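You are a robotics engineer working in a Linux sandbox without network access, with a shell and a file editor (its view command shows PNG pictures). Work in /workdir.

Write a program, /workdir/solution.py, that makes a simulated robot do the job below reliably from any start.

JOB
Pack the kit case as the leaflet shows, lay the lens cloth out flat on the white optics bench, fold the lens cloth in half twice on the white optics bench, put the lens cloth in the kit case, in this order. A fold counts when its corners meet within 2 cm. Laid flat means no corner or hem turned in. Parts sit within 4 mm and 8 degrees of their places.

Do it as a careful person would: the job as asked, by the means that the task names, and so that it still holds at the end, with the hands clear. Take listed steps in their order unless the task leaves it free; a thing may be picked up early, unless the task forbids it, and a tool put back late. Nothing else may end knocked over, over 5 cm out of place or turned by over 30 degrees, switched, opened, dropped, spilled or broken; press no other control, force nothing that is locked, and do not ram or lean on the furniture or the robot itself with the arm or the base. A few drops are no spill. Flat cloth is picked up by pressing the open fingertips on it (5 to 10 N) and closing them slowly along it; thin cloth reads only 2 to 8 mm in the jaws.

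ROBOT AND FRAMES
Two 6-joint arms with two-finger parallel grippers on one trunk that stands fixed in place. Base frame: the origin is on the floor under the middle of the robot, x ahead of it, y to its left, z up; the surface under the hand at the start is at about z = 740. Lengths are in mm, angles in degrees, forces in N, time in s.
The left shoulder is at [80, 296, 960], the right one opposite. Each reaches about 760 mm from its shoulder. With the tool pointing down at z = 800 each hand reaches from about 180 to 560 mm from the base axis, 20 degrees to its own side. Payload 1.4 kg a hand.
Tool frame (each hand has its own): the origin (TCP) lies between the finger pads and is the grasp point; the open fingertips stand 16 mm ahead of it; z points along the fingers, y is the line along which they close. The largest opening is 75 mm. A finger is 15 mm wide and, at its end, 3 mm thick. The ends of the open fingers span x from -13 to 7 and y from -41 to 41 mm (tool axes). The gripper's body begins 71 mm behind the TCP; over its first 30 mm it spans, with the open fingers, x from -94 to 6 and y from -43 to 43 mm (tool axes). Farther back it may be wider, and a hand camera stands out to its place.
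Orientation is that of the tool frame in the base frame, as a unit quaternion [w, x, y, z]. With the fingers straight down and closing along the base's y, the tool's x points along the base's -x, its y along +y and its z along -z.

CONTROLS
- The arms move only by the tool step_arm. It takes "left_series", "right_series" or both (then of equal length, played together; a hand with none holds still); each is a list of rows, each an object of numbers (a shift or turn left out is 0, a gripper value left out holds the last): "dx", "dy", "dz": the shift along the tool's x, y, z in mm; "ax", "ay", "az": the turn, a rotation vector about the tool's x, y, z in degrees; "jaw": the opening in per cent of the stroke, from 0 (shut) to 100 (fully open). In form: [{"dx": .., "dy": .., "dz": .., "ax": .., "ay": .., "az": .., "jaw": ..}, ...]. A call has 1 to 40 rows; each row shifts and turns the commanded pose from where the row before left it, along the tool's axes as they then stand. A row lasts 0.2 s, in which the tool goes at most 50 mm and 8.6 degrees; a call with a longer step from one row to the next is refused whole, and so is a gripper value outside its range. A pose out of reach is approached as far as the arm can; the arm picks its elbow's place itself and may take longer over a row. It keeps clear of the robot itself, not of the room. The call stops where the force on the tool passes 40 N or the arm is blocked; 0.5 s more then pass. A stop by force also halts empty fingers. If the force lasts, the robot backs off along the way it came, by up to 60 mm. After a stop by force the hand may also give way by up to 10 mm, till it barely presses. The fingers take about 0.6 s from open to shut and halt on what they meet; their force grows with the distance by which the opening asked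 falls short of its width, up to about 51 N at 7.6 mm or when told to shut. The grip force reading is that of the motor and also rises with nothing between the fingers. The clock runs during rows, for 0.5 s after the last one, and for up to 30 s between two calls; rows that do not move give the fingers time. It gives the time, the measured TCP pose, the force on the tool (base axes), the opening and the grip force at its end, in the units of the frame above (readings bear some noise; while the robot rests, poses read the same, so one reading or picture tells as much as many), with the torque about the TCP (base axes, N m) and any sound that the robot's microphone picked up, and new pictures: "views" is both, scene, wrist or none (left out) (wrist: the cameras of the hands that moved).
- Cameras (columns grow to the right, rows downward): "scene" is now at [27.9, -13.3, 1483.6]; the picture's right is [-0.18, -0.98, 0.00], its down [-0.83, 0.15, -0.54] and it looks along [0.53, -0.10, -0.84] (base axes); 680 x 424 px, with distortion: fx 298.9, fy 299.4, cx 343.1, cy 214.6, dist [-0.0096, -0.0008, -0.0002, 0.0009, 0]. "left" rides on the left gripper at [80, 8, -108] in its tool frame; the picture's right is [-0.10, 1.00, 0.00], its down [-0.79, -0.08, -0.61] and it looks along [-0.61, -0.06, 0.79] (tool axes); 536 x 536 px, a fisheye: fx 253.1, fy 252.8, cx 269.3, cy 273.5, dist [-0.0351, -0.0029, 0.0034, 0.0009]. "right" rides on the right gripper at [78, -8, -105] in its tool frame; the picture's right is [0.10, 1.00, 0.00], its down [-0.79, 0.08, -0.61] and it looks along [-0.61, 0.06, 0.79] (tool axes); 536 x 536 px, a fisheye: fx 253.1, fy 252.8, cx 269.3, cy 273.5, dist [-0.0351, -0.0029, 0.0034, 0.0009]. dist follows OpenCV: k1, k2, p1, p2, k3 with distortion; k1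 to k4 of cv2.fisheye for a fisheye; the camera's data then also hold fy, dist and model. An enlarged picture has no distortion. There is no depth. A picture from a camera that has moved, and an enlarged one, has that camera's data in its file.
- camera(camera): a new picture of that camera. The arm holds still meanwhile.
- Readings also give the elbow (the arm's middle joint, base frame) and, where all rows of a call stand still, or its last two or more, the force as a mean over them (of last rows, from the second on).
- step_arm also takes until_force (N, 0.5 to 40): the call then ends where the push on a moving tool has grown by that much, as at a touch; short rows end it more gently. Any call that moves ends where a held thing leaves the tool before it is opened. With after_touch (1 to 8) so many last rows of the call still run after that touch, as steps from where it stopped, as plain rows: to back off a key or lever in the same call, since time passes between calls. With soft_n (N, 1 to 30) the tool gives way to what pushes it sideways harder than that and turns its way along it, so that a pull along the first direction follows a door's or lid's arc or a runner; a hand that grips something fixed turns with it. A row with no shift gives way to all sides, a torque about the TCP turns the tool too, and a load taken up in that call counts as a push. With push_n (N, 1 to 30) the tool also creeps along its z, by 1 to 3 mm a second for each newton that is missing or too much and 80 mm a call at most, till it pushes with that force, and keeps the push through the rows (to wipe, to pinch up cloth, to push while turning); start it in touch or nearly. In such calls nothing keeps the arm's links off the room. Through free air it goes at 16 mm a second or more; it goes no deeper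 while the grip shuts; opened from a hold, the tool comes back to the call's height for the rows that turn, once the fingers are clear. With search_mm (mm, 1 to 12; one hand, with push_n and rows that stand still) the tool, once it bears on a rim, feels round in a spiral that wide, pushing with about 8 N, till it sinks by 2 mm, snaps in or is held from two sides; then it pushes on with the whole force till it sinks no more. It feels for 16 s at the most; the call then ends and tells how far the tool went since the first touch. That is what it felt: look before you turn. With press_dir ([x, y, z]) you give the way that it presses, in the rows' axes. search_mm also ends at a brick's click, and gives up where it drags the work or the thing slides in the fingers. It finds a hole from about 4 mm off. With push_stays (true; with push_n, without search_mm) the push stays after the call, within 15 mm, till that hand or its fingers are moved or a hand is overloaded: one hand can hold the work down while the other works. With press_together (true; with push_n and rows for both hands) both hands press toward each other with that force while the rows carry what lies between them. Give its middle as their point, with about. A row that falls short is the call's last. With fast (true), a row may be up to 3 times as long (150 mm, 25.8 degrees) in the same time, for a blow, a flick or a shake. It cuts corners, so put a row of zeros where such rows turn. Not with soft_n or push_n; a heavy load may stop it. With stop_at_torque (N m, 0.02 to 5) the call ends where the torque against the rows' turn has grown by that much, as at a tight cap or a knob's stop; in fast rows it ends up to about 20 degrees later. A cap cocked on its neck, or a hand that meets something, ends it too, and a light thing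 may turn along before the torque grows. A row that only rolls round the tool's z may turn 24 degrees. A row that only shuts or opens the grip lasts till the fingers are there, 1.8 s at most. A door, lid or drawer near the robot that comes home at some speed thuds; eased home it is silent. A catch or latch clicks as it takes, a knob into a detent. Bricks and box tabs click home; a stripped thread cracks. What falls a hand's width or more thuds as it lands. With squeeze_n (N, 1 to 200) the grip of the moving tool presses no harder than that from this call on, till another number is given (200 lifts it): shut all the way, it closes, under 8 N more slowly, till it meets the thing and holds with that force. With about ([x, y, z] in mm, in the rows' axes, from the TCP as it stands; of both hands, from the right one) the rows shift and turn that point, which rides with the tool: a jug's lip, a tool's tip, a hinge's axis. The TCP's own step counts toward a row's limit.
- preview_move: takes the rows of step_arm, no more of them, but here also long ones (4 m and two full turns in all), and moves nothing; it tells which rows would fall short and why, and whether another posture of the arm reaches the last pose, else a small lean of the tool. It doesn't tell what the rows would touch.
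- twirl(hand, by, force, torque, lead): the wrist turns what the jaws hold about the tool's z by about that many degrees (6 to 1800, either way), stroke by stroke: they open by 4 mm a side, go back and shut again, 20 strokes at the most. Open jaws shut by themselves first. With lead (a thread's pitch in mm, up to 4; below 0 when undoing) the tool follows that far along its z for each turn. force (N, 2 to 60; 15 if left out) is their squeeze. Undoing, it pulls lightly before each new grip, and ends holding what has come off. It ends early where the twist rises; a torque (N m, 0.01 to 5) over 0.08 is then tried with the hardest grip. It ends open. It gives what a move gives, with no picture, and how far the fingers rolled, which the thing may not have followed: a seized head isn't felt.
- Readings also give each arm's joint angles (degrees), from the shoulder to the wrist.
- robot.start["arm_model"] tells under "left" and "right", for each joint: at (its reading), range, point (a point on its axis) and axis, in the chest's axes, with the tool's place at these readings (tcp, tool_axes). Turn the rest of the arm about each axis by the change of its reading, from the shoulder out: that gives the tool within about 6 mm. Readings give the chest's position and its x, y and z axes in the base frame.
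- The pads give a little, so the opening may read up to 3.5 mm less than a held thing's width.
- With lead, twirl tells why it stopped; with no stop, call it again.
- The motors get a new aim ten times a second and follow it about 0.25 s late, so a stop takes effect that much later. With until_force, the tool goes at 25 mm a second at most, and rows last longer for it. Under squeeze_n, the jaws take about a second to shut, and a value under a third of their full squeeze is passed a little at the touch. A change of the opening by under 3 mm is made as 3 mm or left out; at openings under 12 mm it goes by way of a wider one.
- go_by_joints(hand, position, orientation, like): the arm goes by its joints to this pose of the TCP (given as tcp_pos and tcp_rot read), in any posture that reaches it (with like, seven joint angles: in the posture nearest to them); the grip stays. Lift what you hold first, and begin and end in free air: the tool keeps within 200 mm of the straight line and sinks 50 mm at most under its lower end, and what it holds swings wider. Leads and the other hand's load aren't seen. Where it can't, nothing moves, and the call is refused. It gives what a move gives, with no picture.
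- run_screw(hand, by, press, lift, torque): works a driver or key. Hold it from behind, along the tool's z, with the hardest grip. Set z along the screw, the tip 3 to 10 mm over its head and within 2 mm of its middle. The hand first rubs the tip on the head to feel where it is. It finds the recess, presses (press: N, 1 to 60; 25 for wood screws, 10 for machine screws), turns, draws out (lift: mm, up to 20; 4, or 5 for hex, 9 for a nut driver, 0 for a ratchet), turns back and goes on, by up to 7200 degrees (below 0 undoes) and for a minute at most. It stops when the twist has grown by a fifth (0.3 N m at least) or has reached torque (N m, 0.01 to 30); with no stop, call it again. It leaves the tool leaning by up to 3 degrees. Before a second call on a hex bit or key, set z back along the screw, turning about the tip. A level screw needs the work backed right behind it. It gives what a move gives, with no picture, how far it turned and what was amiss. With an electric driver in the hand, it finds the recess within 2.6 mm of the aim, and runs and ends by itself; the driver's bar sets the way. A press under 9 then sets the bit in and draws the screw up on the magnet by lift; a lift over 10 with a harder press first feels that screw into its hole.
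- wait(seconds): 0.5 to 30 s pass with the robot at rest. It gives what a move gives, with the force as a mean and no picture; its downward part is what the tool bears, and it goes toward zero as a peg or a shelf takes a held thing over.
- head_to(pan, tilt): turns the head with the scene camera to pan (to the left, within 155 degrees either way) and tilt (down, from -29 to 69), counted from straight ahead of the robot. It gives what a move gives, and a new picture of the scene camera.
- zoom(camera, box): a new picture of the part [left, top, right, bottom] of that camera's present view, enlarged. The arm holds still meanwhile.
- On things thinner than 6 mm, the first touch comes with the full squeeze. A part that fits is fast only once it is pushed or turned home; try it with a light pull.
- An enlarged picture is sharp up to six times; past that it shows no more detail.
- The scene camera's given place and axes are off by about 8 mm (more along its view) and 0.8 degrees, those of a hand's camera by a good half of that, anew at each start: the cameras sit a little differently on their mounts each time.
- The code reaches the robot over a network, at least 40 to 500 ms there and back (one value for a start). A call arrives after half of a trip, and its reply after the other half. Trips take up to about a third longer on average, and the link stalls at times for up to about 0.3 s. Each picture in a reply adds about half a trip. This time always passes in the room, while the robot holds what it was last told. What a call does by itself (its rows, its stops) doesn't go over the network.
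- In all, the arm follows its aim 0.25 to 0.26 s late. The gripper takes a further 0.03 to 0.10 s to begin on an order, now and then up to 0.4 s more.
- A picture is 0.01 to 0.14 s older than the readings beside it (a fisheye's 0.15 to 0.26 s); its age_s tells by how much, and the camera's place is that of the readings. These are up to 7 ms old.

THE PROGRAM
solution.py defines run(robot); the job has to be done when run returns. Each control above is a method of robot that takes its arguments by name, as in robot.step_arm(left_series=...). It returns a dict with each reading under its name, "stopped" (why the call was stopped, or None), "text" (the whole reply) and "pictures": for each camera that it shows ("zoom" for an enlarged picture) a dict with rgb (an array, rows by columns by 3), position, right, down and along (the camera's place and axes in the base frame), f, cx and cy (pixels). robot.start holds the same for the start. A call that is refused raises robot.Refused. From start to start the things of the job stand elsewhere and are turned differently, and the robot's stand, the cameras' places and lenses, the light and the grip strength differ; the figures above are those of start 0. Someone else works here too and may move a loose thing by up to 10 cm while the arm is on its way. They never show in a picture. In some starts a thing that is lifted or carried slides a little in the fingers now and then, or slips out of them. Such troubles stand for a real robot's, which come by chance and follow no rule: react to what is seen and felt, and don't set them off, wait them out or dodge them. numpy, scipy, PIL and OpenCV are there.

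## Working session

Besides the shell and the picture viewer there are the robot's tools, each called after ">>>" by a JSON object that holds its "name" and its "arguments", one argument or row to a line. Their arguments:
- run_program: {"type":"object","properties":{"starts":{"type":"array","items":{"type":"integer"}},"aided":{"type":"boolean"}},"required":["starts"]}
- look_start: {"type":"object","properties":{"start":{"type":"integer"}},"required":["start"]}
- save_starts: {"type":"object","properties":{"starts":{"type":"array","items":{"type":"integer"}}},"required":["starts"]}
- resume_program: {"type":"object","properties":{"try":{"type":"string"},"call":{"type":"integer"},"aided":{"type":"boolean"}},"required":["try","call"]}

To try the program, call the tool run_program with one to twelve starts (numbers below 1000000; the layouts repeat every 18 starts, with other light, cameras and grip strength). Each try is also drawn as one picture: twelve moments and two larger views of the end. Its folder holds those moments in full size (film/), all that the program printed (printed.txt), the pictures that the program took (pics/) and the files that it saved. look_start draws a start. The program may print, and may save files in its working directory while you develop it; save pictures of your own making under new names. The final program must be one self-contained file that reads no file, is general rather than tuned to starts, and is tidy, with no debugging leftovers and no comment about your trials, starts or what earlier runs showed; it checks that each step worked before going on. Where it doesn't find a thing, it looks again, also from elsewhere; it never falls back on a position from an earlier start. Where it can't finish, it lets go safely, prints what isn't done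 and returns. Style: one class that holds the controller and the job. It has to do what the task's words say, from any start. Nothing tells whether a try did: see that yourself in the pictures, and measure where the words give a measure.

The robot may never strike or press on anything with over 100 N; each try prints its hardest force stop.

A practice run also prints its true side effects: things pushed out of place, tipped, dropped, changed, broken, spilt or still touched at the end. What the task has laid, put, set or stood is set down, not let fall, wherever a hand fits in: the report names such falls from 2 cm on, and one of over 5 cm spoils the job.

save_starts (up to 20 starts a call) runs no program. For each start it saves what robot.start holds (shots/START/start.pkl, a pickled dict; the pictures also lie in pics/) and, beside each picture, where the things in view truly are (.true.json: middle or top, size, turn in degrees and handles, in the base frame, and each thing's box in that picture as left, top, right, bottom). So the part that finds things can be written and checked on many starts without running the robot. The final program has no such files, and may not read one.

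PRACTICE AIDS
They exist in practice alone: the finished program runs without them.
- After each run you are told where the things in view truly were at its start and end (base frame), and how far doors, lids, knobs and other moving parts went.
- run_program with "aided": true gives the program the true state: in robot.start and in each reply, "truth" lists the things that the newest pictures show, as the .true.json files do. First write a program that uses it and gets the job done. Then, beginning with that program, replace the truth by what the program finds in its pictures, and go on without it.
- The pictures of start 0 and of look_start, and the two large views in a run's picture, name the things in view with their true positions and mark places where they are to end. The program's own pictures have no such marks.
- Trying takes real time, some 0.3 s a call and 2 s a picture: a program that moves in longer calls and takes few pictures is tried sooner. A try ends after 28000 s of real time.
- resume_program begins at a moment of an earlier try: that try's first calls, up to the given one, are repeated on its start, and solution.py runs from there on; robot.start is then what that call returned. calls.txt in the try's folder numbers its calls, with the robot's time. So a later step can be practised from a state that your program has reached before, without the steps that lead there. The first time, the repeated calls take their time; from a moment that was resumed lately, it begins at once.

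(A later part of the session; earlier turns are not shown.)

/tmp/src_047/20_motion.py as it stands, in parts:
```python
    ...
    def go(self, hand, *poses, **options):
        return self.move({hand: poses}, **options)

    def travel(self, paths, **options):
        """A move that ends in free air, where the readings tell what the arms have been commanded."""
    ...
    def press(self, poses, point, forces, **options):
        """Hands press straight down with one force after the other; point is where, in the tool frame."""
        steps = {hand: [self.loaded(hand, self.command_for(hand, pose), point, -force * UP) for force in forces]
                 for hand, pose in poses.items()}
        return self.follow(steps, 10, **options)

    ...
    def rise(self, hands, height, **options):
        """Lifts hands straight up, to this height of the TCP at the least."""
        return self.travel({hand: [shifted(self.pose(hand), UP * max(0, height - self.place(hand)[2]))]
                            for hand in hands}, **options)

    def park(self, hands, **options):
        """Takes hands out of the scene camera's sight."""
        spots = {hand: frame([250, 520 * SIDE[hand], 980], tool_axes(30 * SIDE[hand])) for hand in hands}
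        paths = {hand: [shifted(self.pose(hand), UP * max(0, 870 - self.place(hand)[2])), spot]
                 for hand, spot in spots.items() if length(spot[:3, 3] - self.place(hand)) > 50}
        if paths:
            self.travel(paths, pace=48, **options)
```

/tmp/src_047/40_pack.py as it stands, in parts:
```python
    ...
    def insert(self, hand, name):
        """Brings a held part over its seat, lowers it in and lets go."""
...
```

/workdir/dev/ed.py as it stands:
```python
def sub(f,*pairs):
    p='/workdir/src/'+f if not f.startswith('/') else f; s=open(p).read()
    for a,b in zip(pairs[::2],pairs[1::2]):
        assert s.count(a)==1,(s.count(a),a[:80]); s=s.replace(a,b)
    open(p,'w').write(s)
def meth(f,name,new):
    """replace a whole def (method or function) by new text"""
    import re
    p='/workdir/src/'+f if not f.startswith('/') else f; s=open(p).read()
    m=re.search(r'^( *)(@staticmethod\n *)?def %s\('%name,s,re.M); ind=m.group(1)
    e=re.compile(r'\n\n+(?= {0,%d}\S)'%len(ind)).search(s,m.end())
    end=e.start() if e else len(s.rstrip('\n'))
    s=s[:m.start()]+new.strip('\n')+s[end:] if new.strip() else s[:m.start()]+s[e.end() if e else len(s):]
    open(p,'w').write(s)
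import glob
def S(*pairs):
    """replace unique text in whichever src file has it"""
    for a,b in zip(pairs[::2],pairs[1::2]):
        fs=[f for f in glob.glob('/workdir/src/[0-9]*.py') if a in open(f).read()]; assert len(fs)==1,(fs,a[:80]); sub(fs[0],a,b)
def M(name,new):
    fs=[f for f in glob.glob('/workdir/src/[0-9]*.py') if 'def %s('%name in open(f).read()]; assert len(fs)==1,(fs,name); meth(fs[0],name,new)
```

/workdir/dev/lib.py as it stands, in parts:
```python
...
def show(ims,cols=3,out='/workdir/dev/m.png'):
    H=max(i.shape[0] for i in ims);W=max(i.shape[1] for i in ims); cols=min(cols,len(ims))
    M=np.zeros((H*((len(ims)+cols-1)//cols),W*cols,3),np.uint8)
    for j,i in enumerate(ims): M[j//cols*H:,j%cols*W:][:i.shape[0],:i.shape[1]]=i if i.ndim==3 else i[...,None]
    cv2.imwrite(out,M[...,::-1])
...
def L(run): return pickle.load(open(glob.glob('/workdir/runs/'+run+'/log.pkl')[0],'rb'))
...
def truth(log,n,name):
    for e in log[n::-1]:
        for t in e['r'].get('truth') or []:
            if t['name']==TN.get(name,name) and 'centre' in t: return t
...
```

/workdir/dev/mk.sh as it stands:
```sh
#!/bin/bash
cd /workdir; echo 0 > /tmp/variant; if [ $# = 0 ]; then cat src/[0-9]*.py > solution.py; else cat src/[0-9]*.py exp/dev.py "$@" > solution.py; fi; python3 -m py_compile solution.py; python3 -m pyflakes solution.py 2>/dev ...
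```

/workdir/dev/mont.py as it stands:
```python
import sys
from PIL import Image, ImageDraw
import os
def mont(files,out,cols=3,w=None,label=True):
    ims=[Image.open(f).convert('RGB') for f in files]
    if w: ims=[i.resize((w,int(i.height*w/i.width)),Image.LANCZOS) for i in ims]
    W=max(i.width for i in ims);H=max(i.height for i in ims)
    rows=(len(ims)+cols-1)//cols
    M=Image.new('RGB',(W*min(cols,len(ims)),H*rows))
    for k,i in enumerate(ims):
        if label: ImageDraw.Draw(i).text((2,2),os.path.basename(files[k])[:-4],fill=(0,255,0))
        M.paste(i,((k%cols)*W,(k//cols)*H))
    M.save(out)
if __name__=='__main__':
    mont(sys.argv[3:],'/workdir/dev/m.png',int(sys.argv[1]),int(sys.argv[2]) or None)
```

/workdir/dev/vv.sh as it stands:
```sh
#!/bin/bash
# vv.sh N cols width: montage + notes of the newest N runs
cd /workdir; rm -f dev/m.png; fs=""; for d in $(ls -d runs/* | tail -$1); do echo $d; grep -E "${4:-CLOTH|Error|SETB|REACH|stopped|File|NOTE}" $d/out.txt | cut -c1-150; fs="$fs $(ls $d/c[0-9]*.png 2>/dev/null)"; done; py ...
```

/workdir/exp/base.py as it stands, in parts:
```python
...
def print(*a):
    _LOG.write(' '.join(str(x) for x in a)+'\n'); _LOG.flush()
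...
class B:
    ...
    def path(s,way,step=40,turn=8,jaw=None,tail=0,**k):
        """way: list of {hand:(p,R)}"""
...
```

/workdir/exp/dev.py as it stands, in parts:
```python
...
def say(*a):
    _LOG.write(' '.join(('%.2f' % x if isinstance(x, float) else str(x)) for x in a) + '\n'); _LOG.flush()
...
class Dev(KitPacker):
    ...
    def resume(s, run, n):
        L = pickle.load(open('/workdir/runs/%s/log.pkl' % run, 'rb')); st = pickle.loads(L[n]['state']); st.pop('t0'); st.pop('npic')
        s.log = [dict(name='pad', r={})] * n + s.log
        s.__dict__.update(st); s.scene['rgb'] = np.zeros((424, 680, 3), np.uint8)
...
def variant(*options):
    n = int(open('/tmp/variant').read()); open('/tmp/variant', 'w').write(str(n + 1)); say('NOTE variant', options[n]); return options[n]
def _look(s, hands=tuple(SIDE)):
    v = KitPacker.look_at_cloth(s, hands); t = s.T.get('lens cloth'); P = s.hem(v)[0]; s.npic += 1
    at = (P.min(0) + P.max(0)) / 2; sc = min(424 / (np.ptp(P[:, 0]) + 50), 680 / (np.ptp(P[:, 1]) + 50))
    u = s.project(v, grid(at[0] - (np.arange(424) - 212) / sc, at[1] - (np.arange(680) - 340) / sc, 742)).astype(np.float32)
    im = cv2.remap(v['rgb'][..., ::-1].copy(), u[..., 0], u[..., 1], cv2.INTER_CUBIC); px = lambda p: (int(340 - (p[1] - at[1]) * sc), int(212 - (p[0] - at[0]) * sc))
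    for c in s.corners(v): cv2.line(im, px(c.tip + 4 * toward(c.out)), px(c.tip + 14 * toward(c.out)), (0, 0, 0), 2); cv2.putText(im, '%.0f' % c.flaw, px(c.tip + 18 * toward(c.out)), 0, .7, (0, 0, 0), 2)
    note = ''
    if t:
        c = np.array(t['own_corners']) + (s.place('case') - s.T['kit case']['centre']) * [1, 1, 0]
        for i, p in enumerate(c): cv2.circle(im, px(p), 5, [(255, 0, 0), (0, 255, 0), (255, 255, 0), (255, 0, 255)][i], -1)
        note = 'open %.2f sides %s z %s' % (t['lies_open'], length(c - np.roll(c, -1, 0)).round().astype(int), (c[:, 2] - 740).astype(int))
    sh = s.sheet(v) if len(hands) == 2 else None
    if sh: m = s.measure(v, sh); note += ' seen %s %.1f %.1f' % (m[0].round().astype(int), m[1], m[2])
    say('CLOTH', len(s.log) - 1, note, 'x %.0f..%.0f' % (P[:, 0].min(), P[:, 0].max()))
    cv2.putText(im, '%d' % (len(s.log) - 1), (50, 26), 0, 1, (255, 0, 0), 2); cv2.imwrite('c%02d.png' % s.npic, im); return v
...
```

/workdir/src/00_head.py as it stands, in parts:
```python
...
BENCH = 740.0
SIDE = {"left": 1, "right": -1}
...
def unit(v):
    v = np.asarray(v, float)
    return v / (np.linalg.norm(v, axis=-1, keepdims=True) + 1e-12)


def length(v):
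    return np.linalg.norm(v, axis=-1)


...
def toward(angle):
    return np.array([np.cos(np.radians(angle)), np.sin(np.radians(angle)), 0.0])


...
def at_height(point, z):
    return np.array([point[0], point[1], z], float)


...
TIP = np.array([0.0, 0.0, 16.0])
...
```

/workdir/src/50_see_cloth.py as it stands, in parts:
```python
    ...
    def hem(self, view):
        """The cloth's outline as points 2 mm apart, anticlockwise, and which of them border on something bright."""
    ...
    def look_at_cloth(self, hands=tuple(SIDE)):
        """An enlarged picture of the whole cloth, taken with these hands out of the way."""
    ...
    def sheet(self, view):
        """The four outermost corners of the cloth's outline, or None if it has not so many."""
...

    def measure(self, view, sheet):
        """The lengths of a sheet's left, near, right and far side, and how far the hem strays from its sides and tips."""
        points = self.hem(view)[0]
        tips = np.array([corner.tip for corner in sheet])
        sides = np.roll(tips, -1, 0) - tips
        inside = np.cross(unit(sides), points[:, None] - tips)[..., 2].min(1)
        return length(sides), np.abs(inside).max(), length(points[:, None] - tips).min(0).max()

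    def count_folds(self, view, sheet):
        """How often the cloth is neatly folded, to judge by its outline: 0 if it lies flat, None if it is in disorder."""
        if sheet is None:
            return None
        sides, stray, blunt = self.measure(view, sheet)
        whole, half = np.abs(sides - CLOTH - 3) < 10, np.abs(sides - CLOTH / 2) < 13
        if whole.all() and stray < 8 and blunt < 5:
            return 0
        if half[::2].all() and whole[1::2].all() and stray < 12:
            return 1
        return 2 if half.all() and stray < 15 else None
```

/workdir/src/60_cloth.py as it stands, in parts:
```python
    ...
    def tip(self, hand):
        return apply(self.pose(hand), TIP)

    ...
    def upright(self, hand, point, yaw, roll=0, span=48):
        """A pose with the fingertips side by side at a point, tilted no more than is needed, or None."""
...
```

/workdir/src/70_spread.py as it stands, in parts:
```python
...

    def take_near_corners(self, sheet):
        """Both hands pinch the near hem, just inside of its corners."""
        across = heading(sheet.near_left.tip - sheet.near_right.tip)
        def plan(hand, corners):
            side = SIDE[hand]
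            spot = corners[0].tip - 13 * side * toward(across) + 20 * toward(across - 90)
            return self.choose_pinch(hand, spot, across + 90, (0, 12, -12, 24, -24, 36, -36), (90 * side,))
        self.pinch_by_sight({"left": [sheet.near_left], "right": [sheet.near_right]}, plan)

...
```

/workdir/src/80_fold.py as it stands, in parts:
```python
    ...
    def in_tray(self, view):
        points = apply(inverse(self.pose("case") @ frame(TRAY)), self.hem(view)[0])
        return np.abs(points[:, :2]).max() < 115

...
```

```bash
cd /workdir && cat src/40_pack.py; cat dev/lib.py | head -70
```

```text
    # ------------------------------------------------------------------ packing the parts

    TILTS = (12, 22, 32, 42)

    def seat(self, name):
        base, place = SEATS[name]
        return self.pose(base) @ frame(place)

    def holding(self, name, goal):
        """The pose of the hand that holds a part when the part is at the goal."""
        return goal @ inverse(self.pose(name)) @ self.pose(self.things[name][0])

    def ease(self, hand, pose, body, ignore):
        """How comfortably a hand gets down to this pose; below 0 it cannot."""
        leeway = min(self.leeway(hand, pose), self.leeway(hand, shifted(pose, 60 * UP)))
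        if leeway < 0:
            return -1
        room = min(self.clearance(apply(pose, body) + lift * UP, ignore) for lift in (0, 25, 60))
        swing = abs(wrap(heading(pose[:3, 1]) - 90 - np.degrees(joints(hand, pose)[0])))
        return -1 if room < 1 else 100 + min(leeway, 30) + 4 * min(room, 12) - 0.3 * swing

    def best_turn(self, hand, name, in_hand, goal):
        """The goal, turned as the part's symmetry allows so that it suits the hand best, and how well it does."""
        body, ignore = self.hand_points(hand, WIDTH[name] + 14), (name, "case", SEATS[name][0])
        goals = [goal @ frame(axes=turn(UP * yaw)) for yaw in range(0, 360, 90 if name == "camera" else 15)]
        scores = [self.ease(hand, option @ inverse(in_hand), body, ignore) for option in goals]
        return goals[np.argmax(scores)], max(scores)

    def choose_grasp(self, hand, name, goal):
        """The tool pose in which to grasp a standing part so that it can be set down at the goal, or None."""
        part = self.pose(name)
        body = self.hand_points(hand, WIDTH[name] + 22)
        options = []
        for yaw in heading(part[:3, 0]) + np.arange(0, 360, 90 if name == "camera" else 15):
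            for tilt in self.TILTS:
                axes = tool_axes(yaw, tilt)
                position = part[:3, 3] - axes @ [-2, 0, 8]
                position[2] = part[2, 3] + (3 if name in CAPS else 25) - (axes @ [7, 0, 16])[2]
                if slack(hand, frame(position, axes)) > -19:
                    options.append((self.ease(hand, frame(position, axes), body, (name,)), frame(position, axes), tilt))
        options = sorted((option for option in options if option[0] > 0), key=lambda option: -option[0])
        best, best_score = None, 0
        for wanted in self.TILTS:
            for score, grasp, tilt in [option for option in options if option[2] == wanted][:1]:
                at_goal = self.best_turn(hand, name, inverse(grasp) @ part, goal)[1]
                if at_goal > 0 and score + at_goal - 0.7 * tilt > best_score:
                    best, best_score = grasp, score + at_goal - 0.7 * tilt
        return best

    def route(self, hand, target, body, ignore, floor):
        """Poses on the straight way to the target, each as low as the things below it and the floor allow."""
        start = self.pose(hand)
        count = int(max(length(np.array(gap(start, target))) / [25, 8])) + 2
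        poses = [blend(start, target, share) for share in np.linspace(0, 1, count)]
        heights = []
        for pose in poses:
            points, z = apply(pose, body) - pose[2, 3] * UP, floor
            while self.clearance(points + z * UP, ignore) < 20 and z < floor + 75:
                z += 5
            heights.append(z)
        heights = ndimage.maximum_filter1d(heights, 3)
        poses = [frame(at_height(pose[:3, 3], z), pose[:3, :3]) for pose, z in zip(poses, heights)]
        for pose in poses[1:-1]:
            while pose[0, 3] > 300 and (self.clearance(apply(pose, body), self.things) < 15 or slack(hand, pose) < -17):
                pose[0, 3] -= 10
        return poses + [target]

    def pick(self, hand, name, grasp):
        """Grasps a standing part, watching it with the hand's camera on the way down."""
        offset, wide = inverse(self.pose(name)) @ grasp, WIDTH[name] + 22
        hover = shifted(grasp, 60 * UP)
        way = self.route(hand, hover, self.hand_points(hand, wide), (), max(hover[2, 3], min(self.place(hand)[2], 880)))
        for lift in (60, 32, 0):
            target = shifted(self.pose(name) @ offset, lift * UP)
            if lift == 60:
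                reply = self.travel({hand: way}, jaw=wide, rest=1, views="wrist")
            else:
                reply = self.travel({hand: [target]}, pace=10, relative=lift == 0, rest=1, views="wrist")
            self.doubt(name, [0.7, 0.7, 0, 0, 0, 0])
            if self.observe(self.view(reply, hand), starts=2 * (lift == 60)).get(name, 0) < 0.5:
                raise Setback("the %s is not where it was" % name)
        if self.place(hand)[2] - target[2, 3] > 5:
            raise Setback("the hand did not get down to the " + name)
        self.grip([hand], WIDTH[name] + 12, WIDTH[name] + 4, 0, 0, squeeze_n=30)
        if abs(self.opening(hand) - WIDTH[name] + 1.5) > 4:
            raise Setback("the %s was not grasped squarely" % name)
        in_hand = inverse(self.pose(hand)) @ self.pose(name)
        in_hand[:3, :3], in_hand[1, 3] = offset[:3, :3].T, 0
        self.put(name, self.pose(hand) @ in_hand, [1.5, 1, 2, 1.5, 1.5, 0.5], hand)
        reply = self.rise([hand], self.place(hand)[2] + 15, pace=8, rest=1, views="wrist")
        self.observe(self.view(reply, hand), starts=2)
        self.check_hold(hand, name)

    def check_hold(self, hand, name):
        if self.opening(hand) < WIDTH[name] - 4.5:
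            raise Setback("the %s slipped in the fingers" % name)

    def carry(self, hand, name, goal):
        """Carries a part, low over the bench, to a goal pose."""
        in_hand = inverse(self.pose(hand)) @ self.pose(name)
        load = apply(in_hand, np.r_[ring(20, 0), ring(10, 0), ring(20, HEIGHT[name])])
        body = np.r_[self.hand_points(hand, WIDTH[name]), load]
        floor = self.place(hand)[2] - self.place(name)[2] + BENCH + 14
        self.travel({hand: self.route(hand, self.holding(name, goal), body, (name,), floor)}, pace=26)
        self.check_hold(hand, name)

    def inspect_hold(self, hand, name):
        """Sees from two sides how a part sits in the fingers, and that the case is where it was."""
        for spread in (1, 6):
            self.doubt(name, spread * np.array([1, 1, 1.5, 1.5, 1.5, 0.3]))
            views = self.picture(hand), self.close_up(self.place(name) + box((-70, 70), (-120, 120), (-30, 50)))
            near, far = (self.observe(view, starts=2 * spread) for view in views)
            self.check_hold(hand, name)
            if min(near.get(name, 0), far.get(name, 1), max(near.get("case", 0), far.get("case", 0))) > 0.6:
                return
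        raise Setback("the %s or the case is not as expected" % name)

    def touch_down(self, hand, name, goal):
        """Lowers a held part to a pose. Friction bends the way alike each time, so a miss is aimed off."""
        pose, bias = self.holding(name, goal), np.zeros(3)
        for _ in range(5):
            self.go(hand, shifted(pose, bias + 11 * UP), shifted(pose, bias - UP), pace=4)
            self.check_hold(hand, name)
            miss = (self.place(name) - goal[:3, 3]) * [1, 1, 0]
            if length(miss) < 0.8:
                break
            bias -= 0.7 * miss

    def release(self, hand, name, pose, parent=None):
        self.grip([hand], WIDTH[name] + 4, WIDTH[name] + 14)
        self.put(name, pose, [1.5, 1.5, 1.5, 2, 2, 2] if parent else [2, 2, 0, 0, 0, 3], parent)
        self.rise([hand], self.place(hand)[2] + 55, pace=12)

    def insert(self, hand, name):
        """Brings a held part over its seat, lowers it in and lets go."""
        goal = self.best_turn(hand, name, inverse(self.pose(hand)) @ self.pose(name), self.seat(name))[0]
        turned, depth = inverse(self.seat(name)) @ goal, DEPTH[name]
        self.carry(hand, name, shifted(goal, (depth + 22) * UP))
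        for attempt in range(6):
            self.inspect_hold(hand, name)
            goal = self.seat(name) @ turned
            self.touch_down(hand, name, shifted(goal, depth * UP + 1.3 * (attempt > 1) * toward(90 * attempt)))
            foot = (inverse(self.pose(hand)) @ self.pose(name))[:3, 3]
            home = shifted(self.pose(hand), (goal[2, 3] - self.place(name)[2]) * UP)
            if name in CAPS:
                self.listen(name, self.press({hand: shifted(home, 2 * UP)}, foot, [9, 9, 1]))
                break
            self.go(hand, shifted(home, (depth - 12) * UP), pace=3, relative=True)
            if self.place(name)[2] - goal[2, 3] < depth - 6:
                self.go(hand, home, pace=4, relative=True)
                self.press({hand: home}, foot, [3, 0.5])
                break
            self.travel({hand: [shifted(home, (depth + 16) * UP)]}, pace=6)
        else:
            raise Setback("the %s did not go in" % name)
        self.check_hold(hand, name)
        self.release(hand, name, goal, SEATS[name][0])

    def listen(self, cap, reply):
        if any(sound in str(reply.get("heard")) for sound in ("snap", "click")):
            self.clicked.add(cap)

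    def press_home(self, name, forces, aside=(0, 0, 0)):
        """Presses on a part's top with shut fingertips, harder and harder, till it clicks."""
        hand, tip = "right", np.array([4, 0, 16])
        top = apply(self.pose(name), HEIGHT[name] * UP) + aside
        for tilt in (10, 15, 20, 25, 30):
            axes = tool_axes(heading(top - SHOULDER * [1, -1, 1]), tilt)
            pose = frame(top - axes @ tip, axes)
            if self.leeway(hand, pose) > 20:
                break
        self.travel({hand: [shifted(pose, 35 * UP)]}, jaw=0, rest=2)
        self.travel({hand: [shifted(pose, 6 * UP)]}, pace=8, relative=True)
        for force in forces:
            reply = self.press({hand: pose}, tip, [force], rest=1)
            self.listen(name, reply)
            if reply["stopped"] or name in self.clicked:
                break
        if self.aim_known[hand]:
            self.press({hand: pose}, tip, [force / 2, 0])
        self.rise([hand], top[2] + 55, pace=12)

    def misfit(self, name):
        """How far a part is seen to be from its seat, in mm."""
        self.doubt(name, [1, 1, 1, 2, 2, 1])
        seat = self.seat(name)[:3, 3]
        axes = tool_axes(heading(seat - SHOULDER * [1, -1, 1]), 22)
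        reply = self.travel({"right": [frame(at_height(seat, BENCH + 135), axes)]}, jaw=70, rest=1, views="wrist")
        views = self.view(reply, "right"), self.close_up(seat + box((-70, 70), (-110, 110), (0, 50)))
        if max([self.observe(view, starts=2).get(name, 0) for view in views]) < 0.6:
            return np.inf
        offset = inverse(self.seat(name)) @ self.pose(name)
        return length(apply(offset, HEIGHT[name] * UP) - HEIGHT[name] * UP)

    def free_spot(self, name):
        """A place on the bench for a part, in easy reach of both hands."""
        spots = grid(np.arange(self.front_edge + 50, 500, 20), np.arange(-100, 101, 20)).reshape(-1, 3)
        return max(spots, key=lambda p: min(self.clearance(p[None], (name,)), 70) - 0.1 * length(p[:2] - [380, -20]))

    def set_down(self, hand, name, spot):
        """Stands a held part on the bench."""
        goal = self.best_turn(hand, name, inverse(self.pose(hand)) @ self.pose(name), spot)[0]
        self.carry(hand, name, shifted(goal, 14 * UP))
        self.go(hand, self.holding(name, shifted(goal, -3 * UP)), pace=4)
        self.release(hand, name, goal)

    def fetch(self, name):
        """Takes a part into the right hand; the left hand first brings it within reach if need be."""
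        grasp = self.choose_grasp("right", name, self.seat(name))
        if grasp is None:
            spot = frame(self.free_spot(name), turn(UP * 40))
            grasp = self.choose_grasp("left", name, spot)
            if grasp is None:
                raise Setback("no hand can grasp the " + name)
            self.park(["right"])
            self.pick("left", name, grasp)
            self.set_down("left", name, spot)
            self.look_for(name)
            grasp = self.choose_grasp("right", name, self.seat(name))
            if grasp is None:
                raise Setback("the right hand cannot grasp the " + name)
        self.pick("right", name, grasp)

    def pack(self, name):
        """Gets one part into its seat and sees that it is there."""
        if name not in self.things:
            self.look_for(name)
        if length(self.place(name) - self.seat(name)[:3, 3]) > 7:
            self.fetch(name)
            self.insert("right", name)
        misfit = self.misfit(name)
        for attempt in range(4):
            if misfit > 8 or misfit < 3 and (name in self.clicked or name not in CAPS):
                break
            forces = (3, 10, 15, 20, 24, 27) if name in CAPS else (3, 8)
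            self.press_home(name, forces, 5 * (attempt > 0) * toward(120 * attempt))
            misfit = self.misfit(name)
        if misfit > 3 and name not in self.clicked:
            raise Setback("the %s is not in its seat" % name)

    def recover(self, name):
        """Frees the hands after a setback with a part, and forgets where it was."""
        hand = self.things.get(name, [None])[0]
        if hand in SIDE and self.opening(hand) > WIDTH[name] - 9:
            self.rise([hand], BENCH + 100, pace=8)
            self.set_down(hand, name, frame(self.free_spot(name)))
        self.things.pop(name, None)
        for hand in SIDE:
            if self.place(hand)[2] < BENCH + 120:
                self.grip([hand], 52, 52)
                self.rise([hand], BENCH + 130, pace=15)
import glob, pickle, os, time, sys
os.environ['OMP_NUM_THREADS']=os.environ['OPENBLAS_NUM_THREADS']='1'
_src=''.join(open(f).read() for f in sorted(glob.glob('/workdir/src/[0-9]*.py')))
open('/tmp/_sol.py','w').write(_src)
exec(compile(_src,'/tmp/_sol.py','exec'))
np.set_printoptions(precision=1,suppress=True,linewidth=170)
TN={'case':'kit case','camera':'vision camera','lens':'camera lens','dust cap':'dust cap','lens cap':'lens cap'}
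def load(d):
    log=pickle.load(open(d+'/log.pkl','rb')); T={}
    for n,r in log:
        for t in r.get('truth') or []:
            if 'centre' in t or 'bench' in t['name']: T.setdefault(t['name'],t)
    return log,T
class Fake:
    Refused=ValueError
    def __init__(s,start): s.start=start; s.next=None
    def any(s): return s.next
def feed(k,r): k.robot.next=r; k.call('any')
def overlay(k,view,names=None,z=2):
    names=names or list(k.things)+list(SIDE)
    im=cv2.resize(view['rgb'],None,fx=z,fy=z,interpolation=cv2.INTER_CUBIC)
    o,P,_,_=k.outline(view,names,k.mean)
    for i,n in enumerate(names):
        for u in k.project(view,apply(k.pose(n),P[o==i])): cv2.circle(im,(int(((u[0]+.5)*z-.5)*16),int(((u[1]+.5)*z-.5)*16)),14,(0,255,0),-1,cv2.LINE_AA,4)
    return im
def show(ims,cols=3,out='/workdir/dev/m.png'):
    H=max(i.shape[0] for i in ims);W=max(i.shape[1] for i in ims); cols=min(cols,len(ims))
    M=np.zeros((H*((len(ims)+cols-1)//cols),W*cols,3),np.uint8)
    for j,i in enumerate(ims): M[j//cols*H:,j%cols*W:][:i.shape[0],:i.shape[1]]=i if i.ndim==3 else i[...,None]
    cv2.imwrite(out,M[...,::-1])
def whisk(k,view,names=None,z=2,gain=8,reach=4):
    names=names or list(k.things)+list(SIDE)
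    im=cv2.resize(view['rgb'],None,fx=z,fy=z,interpolation=cv2.INTER_CUBIC)
    o,P,D,K=k.outline(view,names,k.mean); px=lambda u:tuple(int(((c+.5)*z-.5)*16) for c in u)
    for i,n in enumerate(names):
        if not (o==i).any(): continue
        u=k.project(view,apply(k.pose(n),P[o==i])); nn=unit(k.project(view,apply(k.pose(n),P[o==i]+.1*D[o==i]))-u)[:,::-1]*[1,-1]
        off,ok=k.find_edges(view,u,nn,K[o==i],np.full(len(u),float(reach)))
        for a,b,c,d in zip(u,nn,off,ok):
            if d: cv2.line(im,px(a),px(a+b*c*gain),(0,255,0),1,cv2.LINE_AA,4)
            else: cv2.circle(im,px(a),18,(0,0,255),-1,cv2.LINE_AA,4)
    return im
def L(run): return pickle.load(open(glob.glob('/workdir/runs/'+run+'/log.pkl')[0],'rb'))
def at(log,n):
    """controller as it was right after call n returned (before any observe)"""
    k=KitPacker.__new__(KitPacker); k.robot=Fake(None); k.__dict__.update(pickle.loads(log[n-1]['state']))
    k.reply=[e['r'] for e in log[:n] if 'left_tcp_pos' in e['r']][-1]; feed(k,log[n]['r'])
    sc=[e['r'] for e in log[:n+1] if e['r'].get('pictures',{}).get('scene')]
    if sc: k.scene=k.view(sc[-1],'scene')
    p=log[n]['r'].get('pictures',{})
    return k,[k.view(log[n]['r'],'scene' if c=='zoom' else c,c) for c in p]
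def truth(log,n,name):
    for e in log[n::-1]:
        for t in e['r'].get('truth') or []:
            if t['name']==TN.get(name,name) and 'centre' in t: return t
def crop(k,v,im,name,z,half=110):
    u=(k.project(v,apply(k.pose(name),UP*HEIGHT[name]/2))*z).astype(int); return cv2.getRectSubPix(im,(2*half,2*half),(float(u[0]),float(u[1])))
```

```bash
cd /workdir && tail -42 runs/050_start2/out.txt | cut -c1-140; ls runs/050_start2; df -h /workdir | tail -1
```

```text
165 t392/170 r [ 382.4 -180.4  810.8] yaw -260 tilt 3 F [-1  0  0] op 48.4    
166 t393/171 l [330.1  93.6 783.5] yaw -79 tilt 4 F [0 0 1] op 47.6    
166 t393/171 r [ 384.  -179.7  781.1] yaw -260 tilt 3 F [0 0 0] op 48.4    
167 t394/173 l [330.4  91.9 758.1] yaw -80 tilt 4 F [ 0  0 -1] op 47.6    
167 t394/173 r [ 384.1 -177.9  757.3] yaw -259 tilt 4 F [0 0 2] op 48.4    
168 t396/176 l [330.   91.6 756.6] yaw -79 tilt 3 F [1 0 6] op 47.3    
168 t396/176 r [ 383.9 -178.8  756.5] yaw -259 tilt 3 F [0 1 9] op 48.1    
169 t400/193 l [346.8  96.2 758.2] yaw -79 tilt 3 F [-2  1  1] op 2.0 squee=200   
169 t400/193 r [ 398.3 -176.5  757.7] yaw -259 tilt 3 F [1 1 0] op 2.0 squee=200   
NOTE pinch 169 l [348  96 742] yaw -79 tilt 3 op 2.0 r [ 399 -176  742] yaw 101 tilt 3 op 2.0
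170 t402/199 l [347.7  97.5 807.6] yaw -79 tilt 6 F [ 0 -1 -1] op 2.0    
170 t402/199 r [ 397.3 -179.1  804.3] yaw -260 tilt 6 F [0 0 0] op 2.0    
171 t406/212 l [ 271.4  146.4 1076.2] yaw -86 tilt 32 F [ 0 -1  1] op 2.0    
171 t406/212 r [ 269.1 -148.3 1073.9] yaw 86 tilt 34 F [-1  2  1] op 2.0    
172 t408/218 l [ 242.   147.5 1049.4] yaw -87 tilt 30 F [ 0 -2  1] op 2.0    
172 t408/218 r [ 242.1 -147.8 1048.7] yaw 87 tilt 30 F [ 0  2 -1] op 2.0    
173 t413/234 l [537.9 144.6 797.1] yaw -71 tilt 7 F [-4  1  0] op 2.0    
173 t413/234 r [ 538.3 -145.8  796.5] yaw 71 tilt 7 F [1 2 0] op 2.0    
174 t415/238 l [568.  143.5 765.3] yaw -61 tilt 11 F [-4  1  0] op 2.0    
174 t415/238 r [ 567.2 -143.1  764.9] yaw 61 tilt 11 F [-4 -1  0] op 2.0    
175 t418/243 l [593.9 168.  803.8] yaw -61 tilt 15 F [ 3 -1  0] op 35.7    
175 t418/243 r [ 592.6 -167.2  802.3] yaw 61 tilt 16 F [4 1 0] op 36.0    
176 t421/246 l [248.9 518.  980.8] yaw 30 tilt 6 F [ 0 -1 -1] op 35.7    
176 t421/246 r [ 248.4 -519.7  979.9] yaw -30 tilt 6 F [-1  2 -1] op 36.0    
177 head_to {'pan': 10.08059798754232, 'tilt': 60.0240538055168}
178 zoom {'camera': 'scene', 'box': [274, 165, 473, 289]}
CLOTH 178 open 0.98 sides [292 289 282 274] z [ 6  1  1 17] seen [289 293 289 292] 5.8 8.8 x 304..600
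NOTE folds None
Traceback (most recent call last):
  File "solution.py", line 1580, in run
    try: main(k)
         ~~~~^^^
  File "solution.py", line 1657, in main
    k.put_cloth_away()
    ~~~~~~~~~~~~~~~~^^
  File "solution.py", line 1527, in put_cloth_away
    folds = self.count_folds(view, sheet)
  File "solution.py", line 1652, in cf
    if N[0]>2: raise SystemError('enough')
               ^^^^^^^^^^^^^^^^^^^^^^^^^^^
SystemError: enough

c01.png
c02.png
c03.png
calls.txt
film
film.png
log.pkl
out.txt
pics
printed.txt
solution.py
/dev/vda        252G  5.4G   76G   7% /
```

```bash
cd /workdir && python3 - <<'E'
import sys; sys.path.insert(0,'dev')
from lib import *
log=L('050_start2')
ims=[]
for n in range(134,179):
    p=log[n]['r'].get('pictures',{})
    if 'zoom' in p: ims.append(p['zoom']['rgb']); print(n)
show(ims[-2:],2)
print(truth(log,178,'lens cloth'))
E
```

```text
136
163
178
{'name': 'lens cloth', 'centre': [444.0, -16.0, 741.0], 'corners': [[298.0, -158.0, 746.0], [575.0, -158.0, 749.0], [588.0, 134.0, 741.0], [299.0, 134.0, 741.0]], 'top_z': 757.0, 'own_corners': [[298.0, -158.0, 746.0], [299.0, 134.0, 741.0], [588.0, 134.0, 741.0], [572.0, -147.0, 757.0]], 'lies_open': 0.98}
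```

View /workdir/dev/m.png

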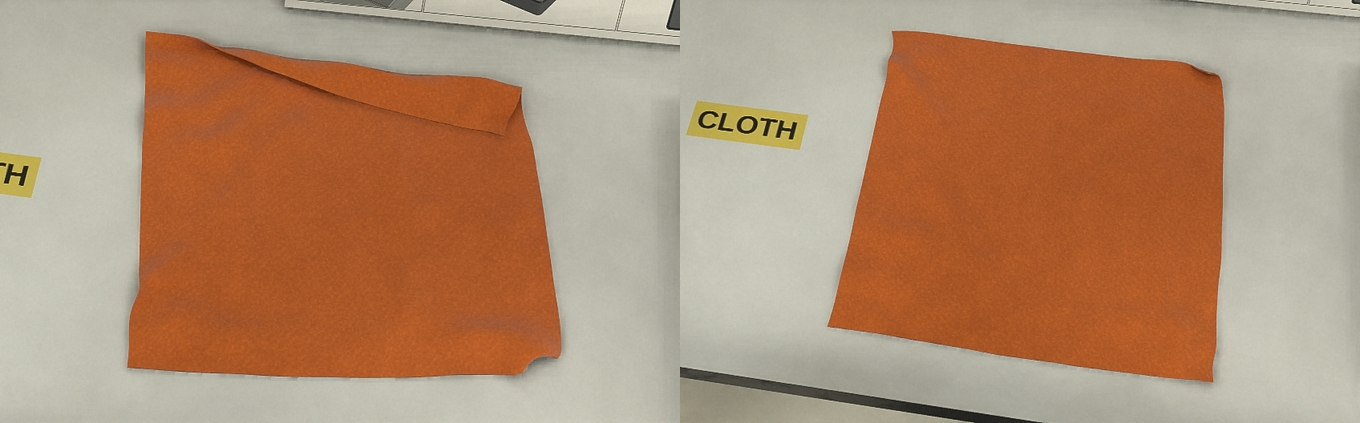

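```bash
cd /workdir && cat > exp/e31.py <<'E'
def main(k):
    k.resume('050_start2',178)
    z,dwell=variant((4,0),(2.5,0),(4,1))
    v=k.look_at_cloth(); c=k.sheet(v).far_right; h='right'
    out=toward(c.out)
    def P(s,z): return k.upright(h, at_height(c.tip+s*out,BENCH+z), c.out+90,0,0)
    k.travel({h:[P(-55,100),P(-55,25)]},jaw=0)
    k.go(h,P(-50,z),pace=8,relative=True); say('NOTE tip',k.tip(h)); k.w(h,'start')
    k.go(h,P(-12,z),pace=5,relative=True); say('NOTE tip',k.tip(h)); k.w(h,'mid')
    if dwell:
        k.press({h:P(-12,1)},TIP,[6],rest=10); k.w(h,'press')
        k.press({h:P(-12,1)},TIP,[0])
    else:
        k.go(h,P(8,z),pace=5,relative=True); say('NOTE tip',k.tip(h)); k.w(h,'end')
    k.rise([h],BENCH+70,pace=15)
    k.look_at_cloth()
E
dev/mk.sh exp/e31.py
```

```text
(no output)
```

>>> {"name": "resume_program", "arguments": {
  "try": "050_start2",
  "call": 178,
  "aided": true
}}

```text
start 2: the program ran to its end; ended at 447 s after 13 calls; force stops 0; side effects: none; picture: runs/051_start2/film.png
truly, at the start (base frame, mm): vision camera middle [576.0, -184.0, 765.0], turned -124.0 degrees; camera lens middle [466.0, -75.0, 765.0], turned 121.0 degrees; dust cap middle [387.0, -229.0, 748.0], turned 40.0 degrees; lens cap middle [566.0, -73.0, 748.0], turned -89.0 degrees; lens cloth middle [431.0, 240.0, 763.0], its own corners [[408.0, 292.0, 741.0], [462.0, 242.0, 741.0], [488.0, 109.0, 741.0], [409.0, 245.0, 786.0]], 20% lying open; white optics bench top [555.0, -80.0, 740.0], turned -90.0 degrees; kit case top [410.0, -405.0, 744.0], turned -90.0 degrees; kit case middle [448.0, -405.0, 757.0], turned -90.0 degrees
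truly, at the end (base frame, mm): vision camera middle [556.0, -352.0, 769.0], turned 180.0 degrees; camera lens middle [557.0, -459.0, 769.0], turned 77.0 degrees; dust cap middle [556.0, -352.0, 798.0], turned 26.0 degrees; lens cap middle [557.0, -459.0, 796.0], turned -134.0 degrees; lens cloth middle [447.0, -18.0, 741.0], its own corners [[302.0, -162.0, 746.0], [300.0, 130.0, 741.0], [590.0, 133.0, 741.0], [591.0, -158.0, 756.0]], 100% lying open; white optics bench top [555.0, -80.0, 740.0], turned -90.0 degrees; kit case top [410.0, -405.0, 744.0], turned -90.0 degrees; kit case middle [448.0, -405.0, 757.0], turned -90.0 degrees
```

```bash
cd /workdir && dev/vv.sh 1 5 320
```

```text
runs/051_start2
NOTE variant (4, 0)
CLOTH 180 open 0.98 sides [292 289 282 274] z [ 6  1  1 17] seen [290 293 289 292] 5.8 8.8 x 304..600
NOTE tip [ 559.5 -119.1  745. ]
NOTE tip [ 587.4 -145.9  745.5]
NOTE tip [ 604.1 -159.4  745.2]
CLOTH 191 open 1.00 sides [292 290 291 289] z [ 6  1  1 16] seen [290 292 293 293] 3.8 3.6 x 306..610
```

View /workdir/dev/m.png

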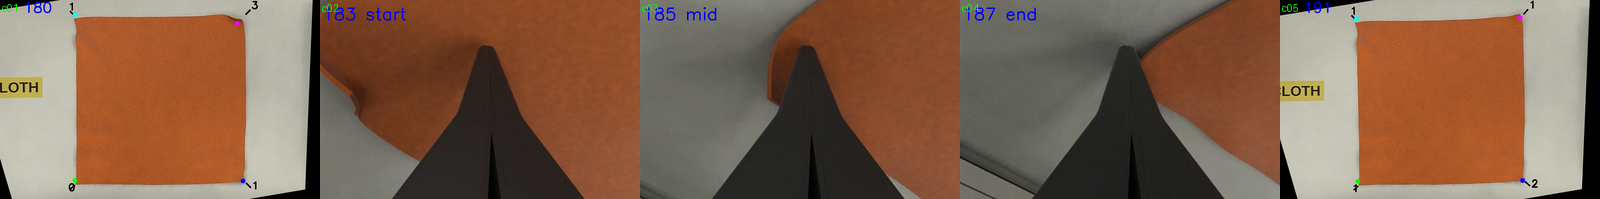

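>>> {"name": "resume_program", "arguments": {
  "try": "050_start2",
  "call": 178,
  "aided": true
}}

```text
start 2: the program ran to its end; ended at 447 s after 13 calls; force stops 0; side effects: none; picture: runs/052_start2/film.png
truly, at the start (base frame, mm): vision camera middle [576.0, -184.0, 765.0], turned -124.0 degrees; camera lens middle [466.0, -75.0, 765.0], turned 121.0 degrees; dust cap middle [387.0, -229.0, 748.0], turned 40.0 degrees; lens cap middle [566.0, -73.0, 748.0], turned -89.0 degrees; lens cloth middle [431.0, 240.0, 763.0], its own corners [[408.0, 292.0, 741.0], [462.0, 242.0, 741.0], [488.0, 109.0, 741.0], [409.0, 245.0, 786.0]], 20% lying open; white optics bench top [555.0, -80.0, 740.0], turned -90.0 degrees; kit case top [410.0, -405.0, 744.0], turned -90.0 degrees; kit case middle [448.0, -405.0, 757.0], turned -90.0 degrees
truly, at the end (base frame, mm): vision camera middle [556.0, -352.0, 769.0], turned 180.0 degrees; camera lens middle [557.0, -459.0, 769.0], turned 77.0 degrees; dust cap middle [556.0, -352.0, 798.0], turned 26.0 degrees; lens cap middle [557.0, -459.0, 796.0], turned -134.0 degrees; lens cloth middle [456.0, -27.0, 741.0], its own corners [[312.0, -173.0, 746.0], [308.0, 119.0, 741.0], [598.0, 125.0, 741.0], [594.0, -162.0, 758.0]], 100% lying open; white optics bench top [555.0, -80.0, 740.0], turned -90.0 degrees; kit case top [410.0, -405.0, 744.0], turned -90.0 degrees; kit case middle [448.0, -405.0, 757.0], turned -90.0 degrees; small carriage middle [395.0, 860.0, 767.0], turned -98.0 degrees
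```

>>> {"name": "resume_program", "arguments": {
  "try": "050_start2",
  "call": 178,
  "aided": true
}}

```text
start 2: the program ran to its end; ended at 450 s after 14 calls; force stops 0; side effects: none; picture: runs/053_start2/film.png
truly, at the start (base frame, mm): vision camera middle [576.0, -184.0, 765.0], turned -124.0 degrees; camera lens middle [466.0, -75.0, 765.0], turned 121.0 degrees; dust cap middle [387.0, -229.0, 748.0], turned 40.0 degrees; lens cap middle [566.0, -73.0, 748.0], turned -89.0 degrees; lens cloth middle [431.0, 240.0, 763.0], its own corners [[408.0, 292.0, 741.0], [462.0, 242.0, 741.0], [488.0, 109.0, 741.0], [409.0, 245.0, 786.0]], 20% lying open; white optics bench top [555.0, -80.0, 740.0], turned -90.0 degrees; kit case top [410.0, -405.0, 744.0], turned -90.0 degrees; kit case middle [448.0, -405.0, 757.0], turned -90.0 degrees
truly, at the end (base frame, mm): vision camera middle [556.0, -352.0, 769.0], turned 180.0 degrees; camera lens middle [557.0, -459.0, 769.0], turned 77.0 degrees; dust cap middle [556.0, -352.0, 798.0], turned 26.0 degrees; lens cap middle [557.0, -459.0, 796.0], turned -134.0 degrees; lens cloth middle [446.0, -18.0, 741.0], its own corners [[300.0, -160.0, 746.0], [300.0, 131.0, 741.0], [590.0, 133.0, 741.0], [580.0, -153.0, 758.0]], 100% lying open; white optics bench top [555.0, -80.0, 740.0], turned -90.0 degrees; kit case top [410.0, -405.0, 744.0], turned -90.0 degrees; kit case middle [448.0, -405.0, 757.0], turned -90.0 degrees; small carriage middle [395.0, 860.0, 767.0], turned -98.0 degrees
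```

```bash
cd /workdir && dev/vv.sh 2 5 320
```

```text
runs/052_start2
NOTE variant (2.5, 0)
CLOTH 180 open 0.98 sides [292 289 282 274] z [ 6  1  1 17] seen [290 293 289 292] 5.8 8.8 x 304..600
NOTE tip [ 562.7 -118.   745.6]
NOTE tip [ 588.  -144.9  744.3]
NOTE tip [ 603.3 -158.6  745. ]
CLOTH 191 open 1.00 sides [292 290 288 282] z [ 6  1  1 18] seen [292 292 294 293] 5.0 7.6 x 314..615
runs/053_start2
NOTE variant (4, 1)
CLOTH 180 open 0.98 sides [292 289 282 274] z [ 6  1  1 17] seen [290 293 289 292] 5.8 8.8 x 304..600
NOTE tip [ 560.4 -118.1  744.7]
NOTE tip [ 588.2 -145.3  745.1]
CLOTH 192 open 1.00 sides [291 290 287 280] z [ 6  1  1 18] seen [291 292 293 291] 4.8 7.5 x 306..602
```

View /workdir/dev/m.png

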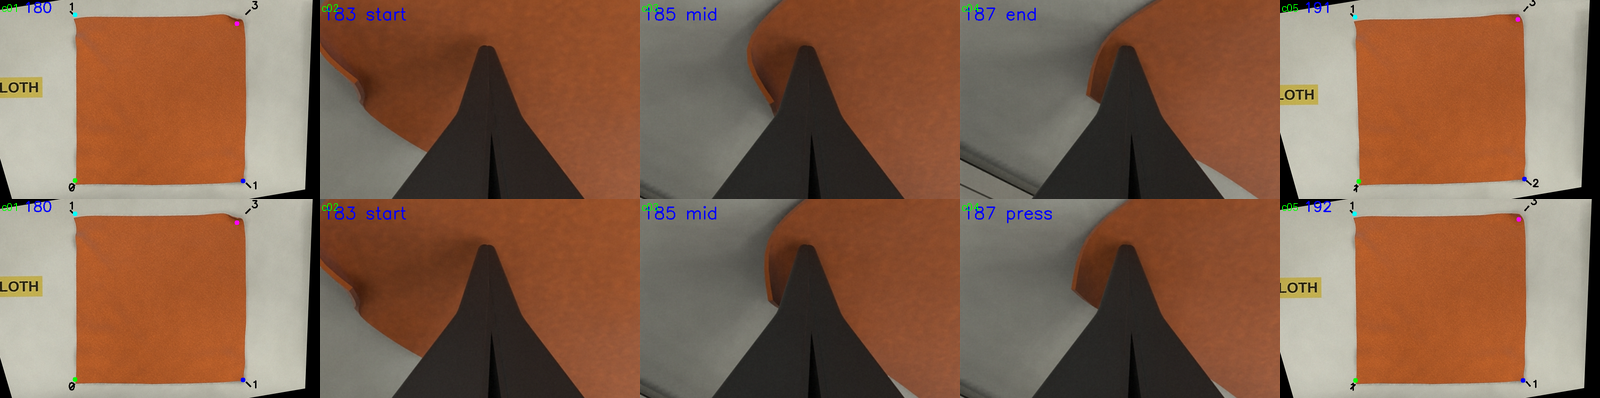

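```bash
cd /workdir
python3 - <<'E'
import sys; sys.path.insert(0,'dev')
from ed import *
S('''    def take_near_corners(self, sheet):''','''    def smooth(self, corner):
        """Unrolls a curled corner with shut fingertips and presses it down."""
        for hand in sorted(SIDE, key=lambda hand: -SIDE[hand] * corner.tip[1]):
            for yaw in corner.out + np.array([90, -90, 0, 180]):
                way = [self.upright(hand, at_height(corner.tip - back * toward(corner.out), BENCH + z), yaw, 0, 0)
                       for back, z in ((50, 100), (50, 25), (46, 5), (24, 5), (16, 10), (8, 9), (6, 1))]
                if all(pose is not None for pose in way):
                    self.travel({hand: way[:2]}, jaw=0)
                    self.go(hand, *way[2:], pace=5, relative=True)
                    self.press({hand: way[-1]}, TIP, [5, 5, 0])
                    self.rise([hand], BENCH + 70, pace=15)
                    return self.park([hand])

    def take_near_corners(self, sheet):''')
M('measure','''
    def measure(self, view, sheet):
        """The lengths of a sheet's left, near, right and far side, how far the hem strays from them, and from each tip."""
        points = self.hem(view)[0]
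        tips = np.array([corner.tip for corner in sheet])
        sides = np.roll(tips, -1, 0) - tips
        inside = np.cross(unit(sides), points[:, None] - tips)[..., 2].min(1)
        return length(sides), np.abs(inside).max(), length(points[:, None] - tips).min(0)
''')
S('stray < 8 and blunt < 5','stray < 8 and blunt.max() < 12')
sub('/workdir/exp/dev.py',"' seen %s %.1f %.1f' % (m[0].round().astype(int), m[1], m[2])","' seen %s %.1f %s' % (m[0].round().astype(int), m[1], m[2].round().astype(int))")
E
cat > exp/e31.py <<'E'
def main(k):
    k.resume('050_start2',178)
    v=k.look_at_cloth(); k.smooth(k.sheet(v).far_right)
    for step in (k.fold_once,k.fold_again,k.stow):
        v=k.look_at_cloth(); sh=k.sheet(v); say('NOTE folds',k.count_folds(v,sh)); step(v,sh)
    v=k.look_at_cloth(); sh=k.sheet(v); say('NOTE folds',k.count_folds(v,sh),k.in_tray(v))
E
dev/mk.sh exp/e31.py
```

```text
(no output)
```

>>> {"name": "resume_program", "arguments": {
  "try": "050_start2",
  "call": 178,
  "aided": true
}}

```text
start 2: the program ran to its end; ended at 462 s after 16 calls; force stops 0; side effects: lens cloth is still touched; picture: runs/054_start2/film.png
truly, at the start (base frame, mm): vision camera middle [576.0, -184.0, 765.0], turned -124.0 degrees; camera lens middle [466.0, -75.0, 765.0], turned 121.0 degrees; dust cap middle [387.0, -229.0, 748.0], turned 40.0 degrees; lens cap middle [566.0, -73.0, 748.0], turned -89.0 degrees; lens cloth middle [431.0, 240.0, 763.0], its own corners [[408.0, 292.0, 741.0], [462.0, 242.0, 741.0], [488.0, 109.0, 741.0], [409.0, 245.0, 786.0]], 20% lying open; white optics bench top [555.0, -80.0, 740.0], turned -90.0 degrees; kit case top [410.0, -405.0, 744.0], turned -90.0 degrees; kit case middle [448.0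, -405.0, 757.0], turned -90.0 degrees
truly, at the end (base frame, mm): vision camera middle [556.0, -352.0, 769.0], turned 180.0 degrees; dust cap middle [556.0, -352.0, 798.0], turned 26.0 degrees; lens cloth middle [439.0, -16.0, 742.0], its own corners [[304.0, -157.0, 761.0], [295.0, 134.0, 741.0], [585.0, 132.0, 741.0], [576.0, -156.0, 756.0]], 96% lying open; white optics bench top [555.0, -80.0, 740.0], turned -90.0 degrees; kit case middle [448.0, -405.0, 757.0], turned -90.0 degrees; leaflet middle [758.0, -183.0, 873.0], turned -89.0 degrees
EXC
```

```bash
cd /workdir && dev/vv.sh 1 3 480
```

```text
runs/054_start2
CLOTH 180 open 0.98 sides [292 289 282 274] z [ 6  1  1 17] seen [290 293 289 292] 5.8 [2 1 2 9] x 304..600
CLOTH 187 open 0.98 sides [291 290 290 287] z [ 6  1  1 16] seen [291 292 294 290] 4.2 [3 1 2 3] x 304..604
NOTE folds 0
194 t462/73 l [315.1 127.  779.5] yaw -90 tilt 3 F [ 0  0 -1] op 0.0   stopped in row 3 (left hand): the held thing left the tool;  
  File "solution.py", line 1593, in run
  File "solution.py", line 1664, in main
    v=k.look_at_cloth(); sh=k.sheet(v); say('NOTE folds',k.count_folds(v,sh)); step(v,sh)
  File "solution.py", line 1483, in fold_once
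  File "solution.py", line 1467, in take_near_corners
  File "solution.py", line 1322, in pinch_by_sight
  File "solution.py", line 1638, in _pinch
  File "solution.py", line 1313, in pinch
  File "solution.py", line 777, in rise
  File "solution.py", line 753, in travel
    raise Setback("the move was stopped: " + reply["stopped"])
<run_path>.Setback: the move was stopped: stopped in row 3 (left hand): the held thing left the tool; the commanded pose is now the measured one
```

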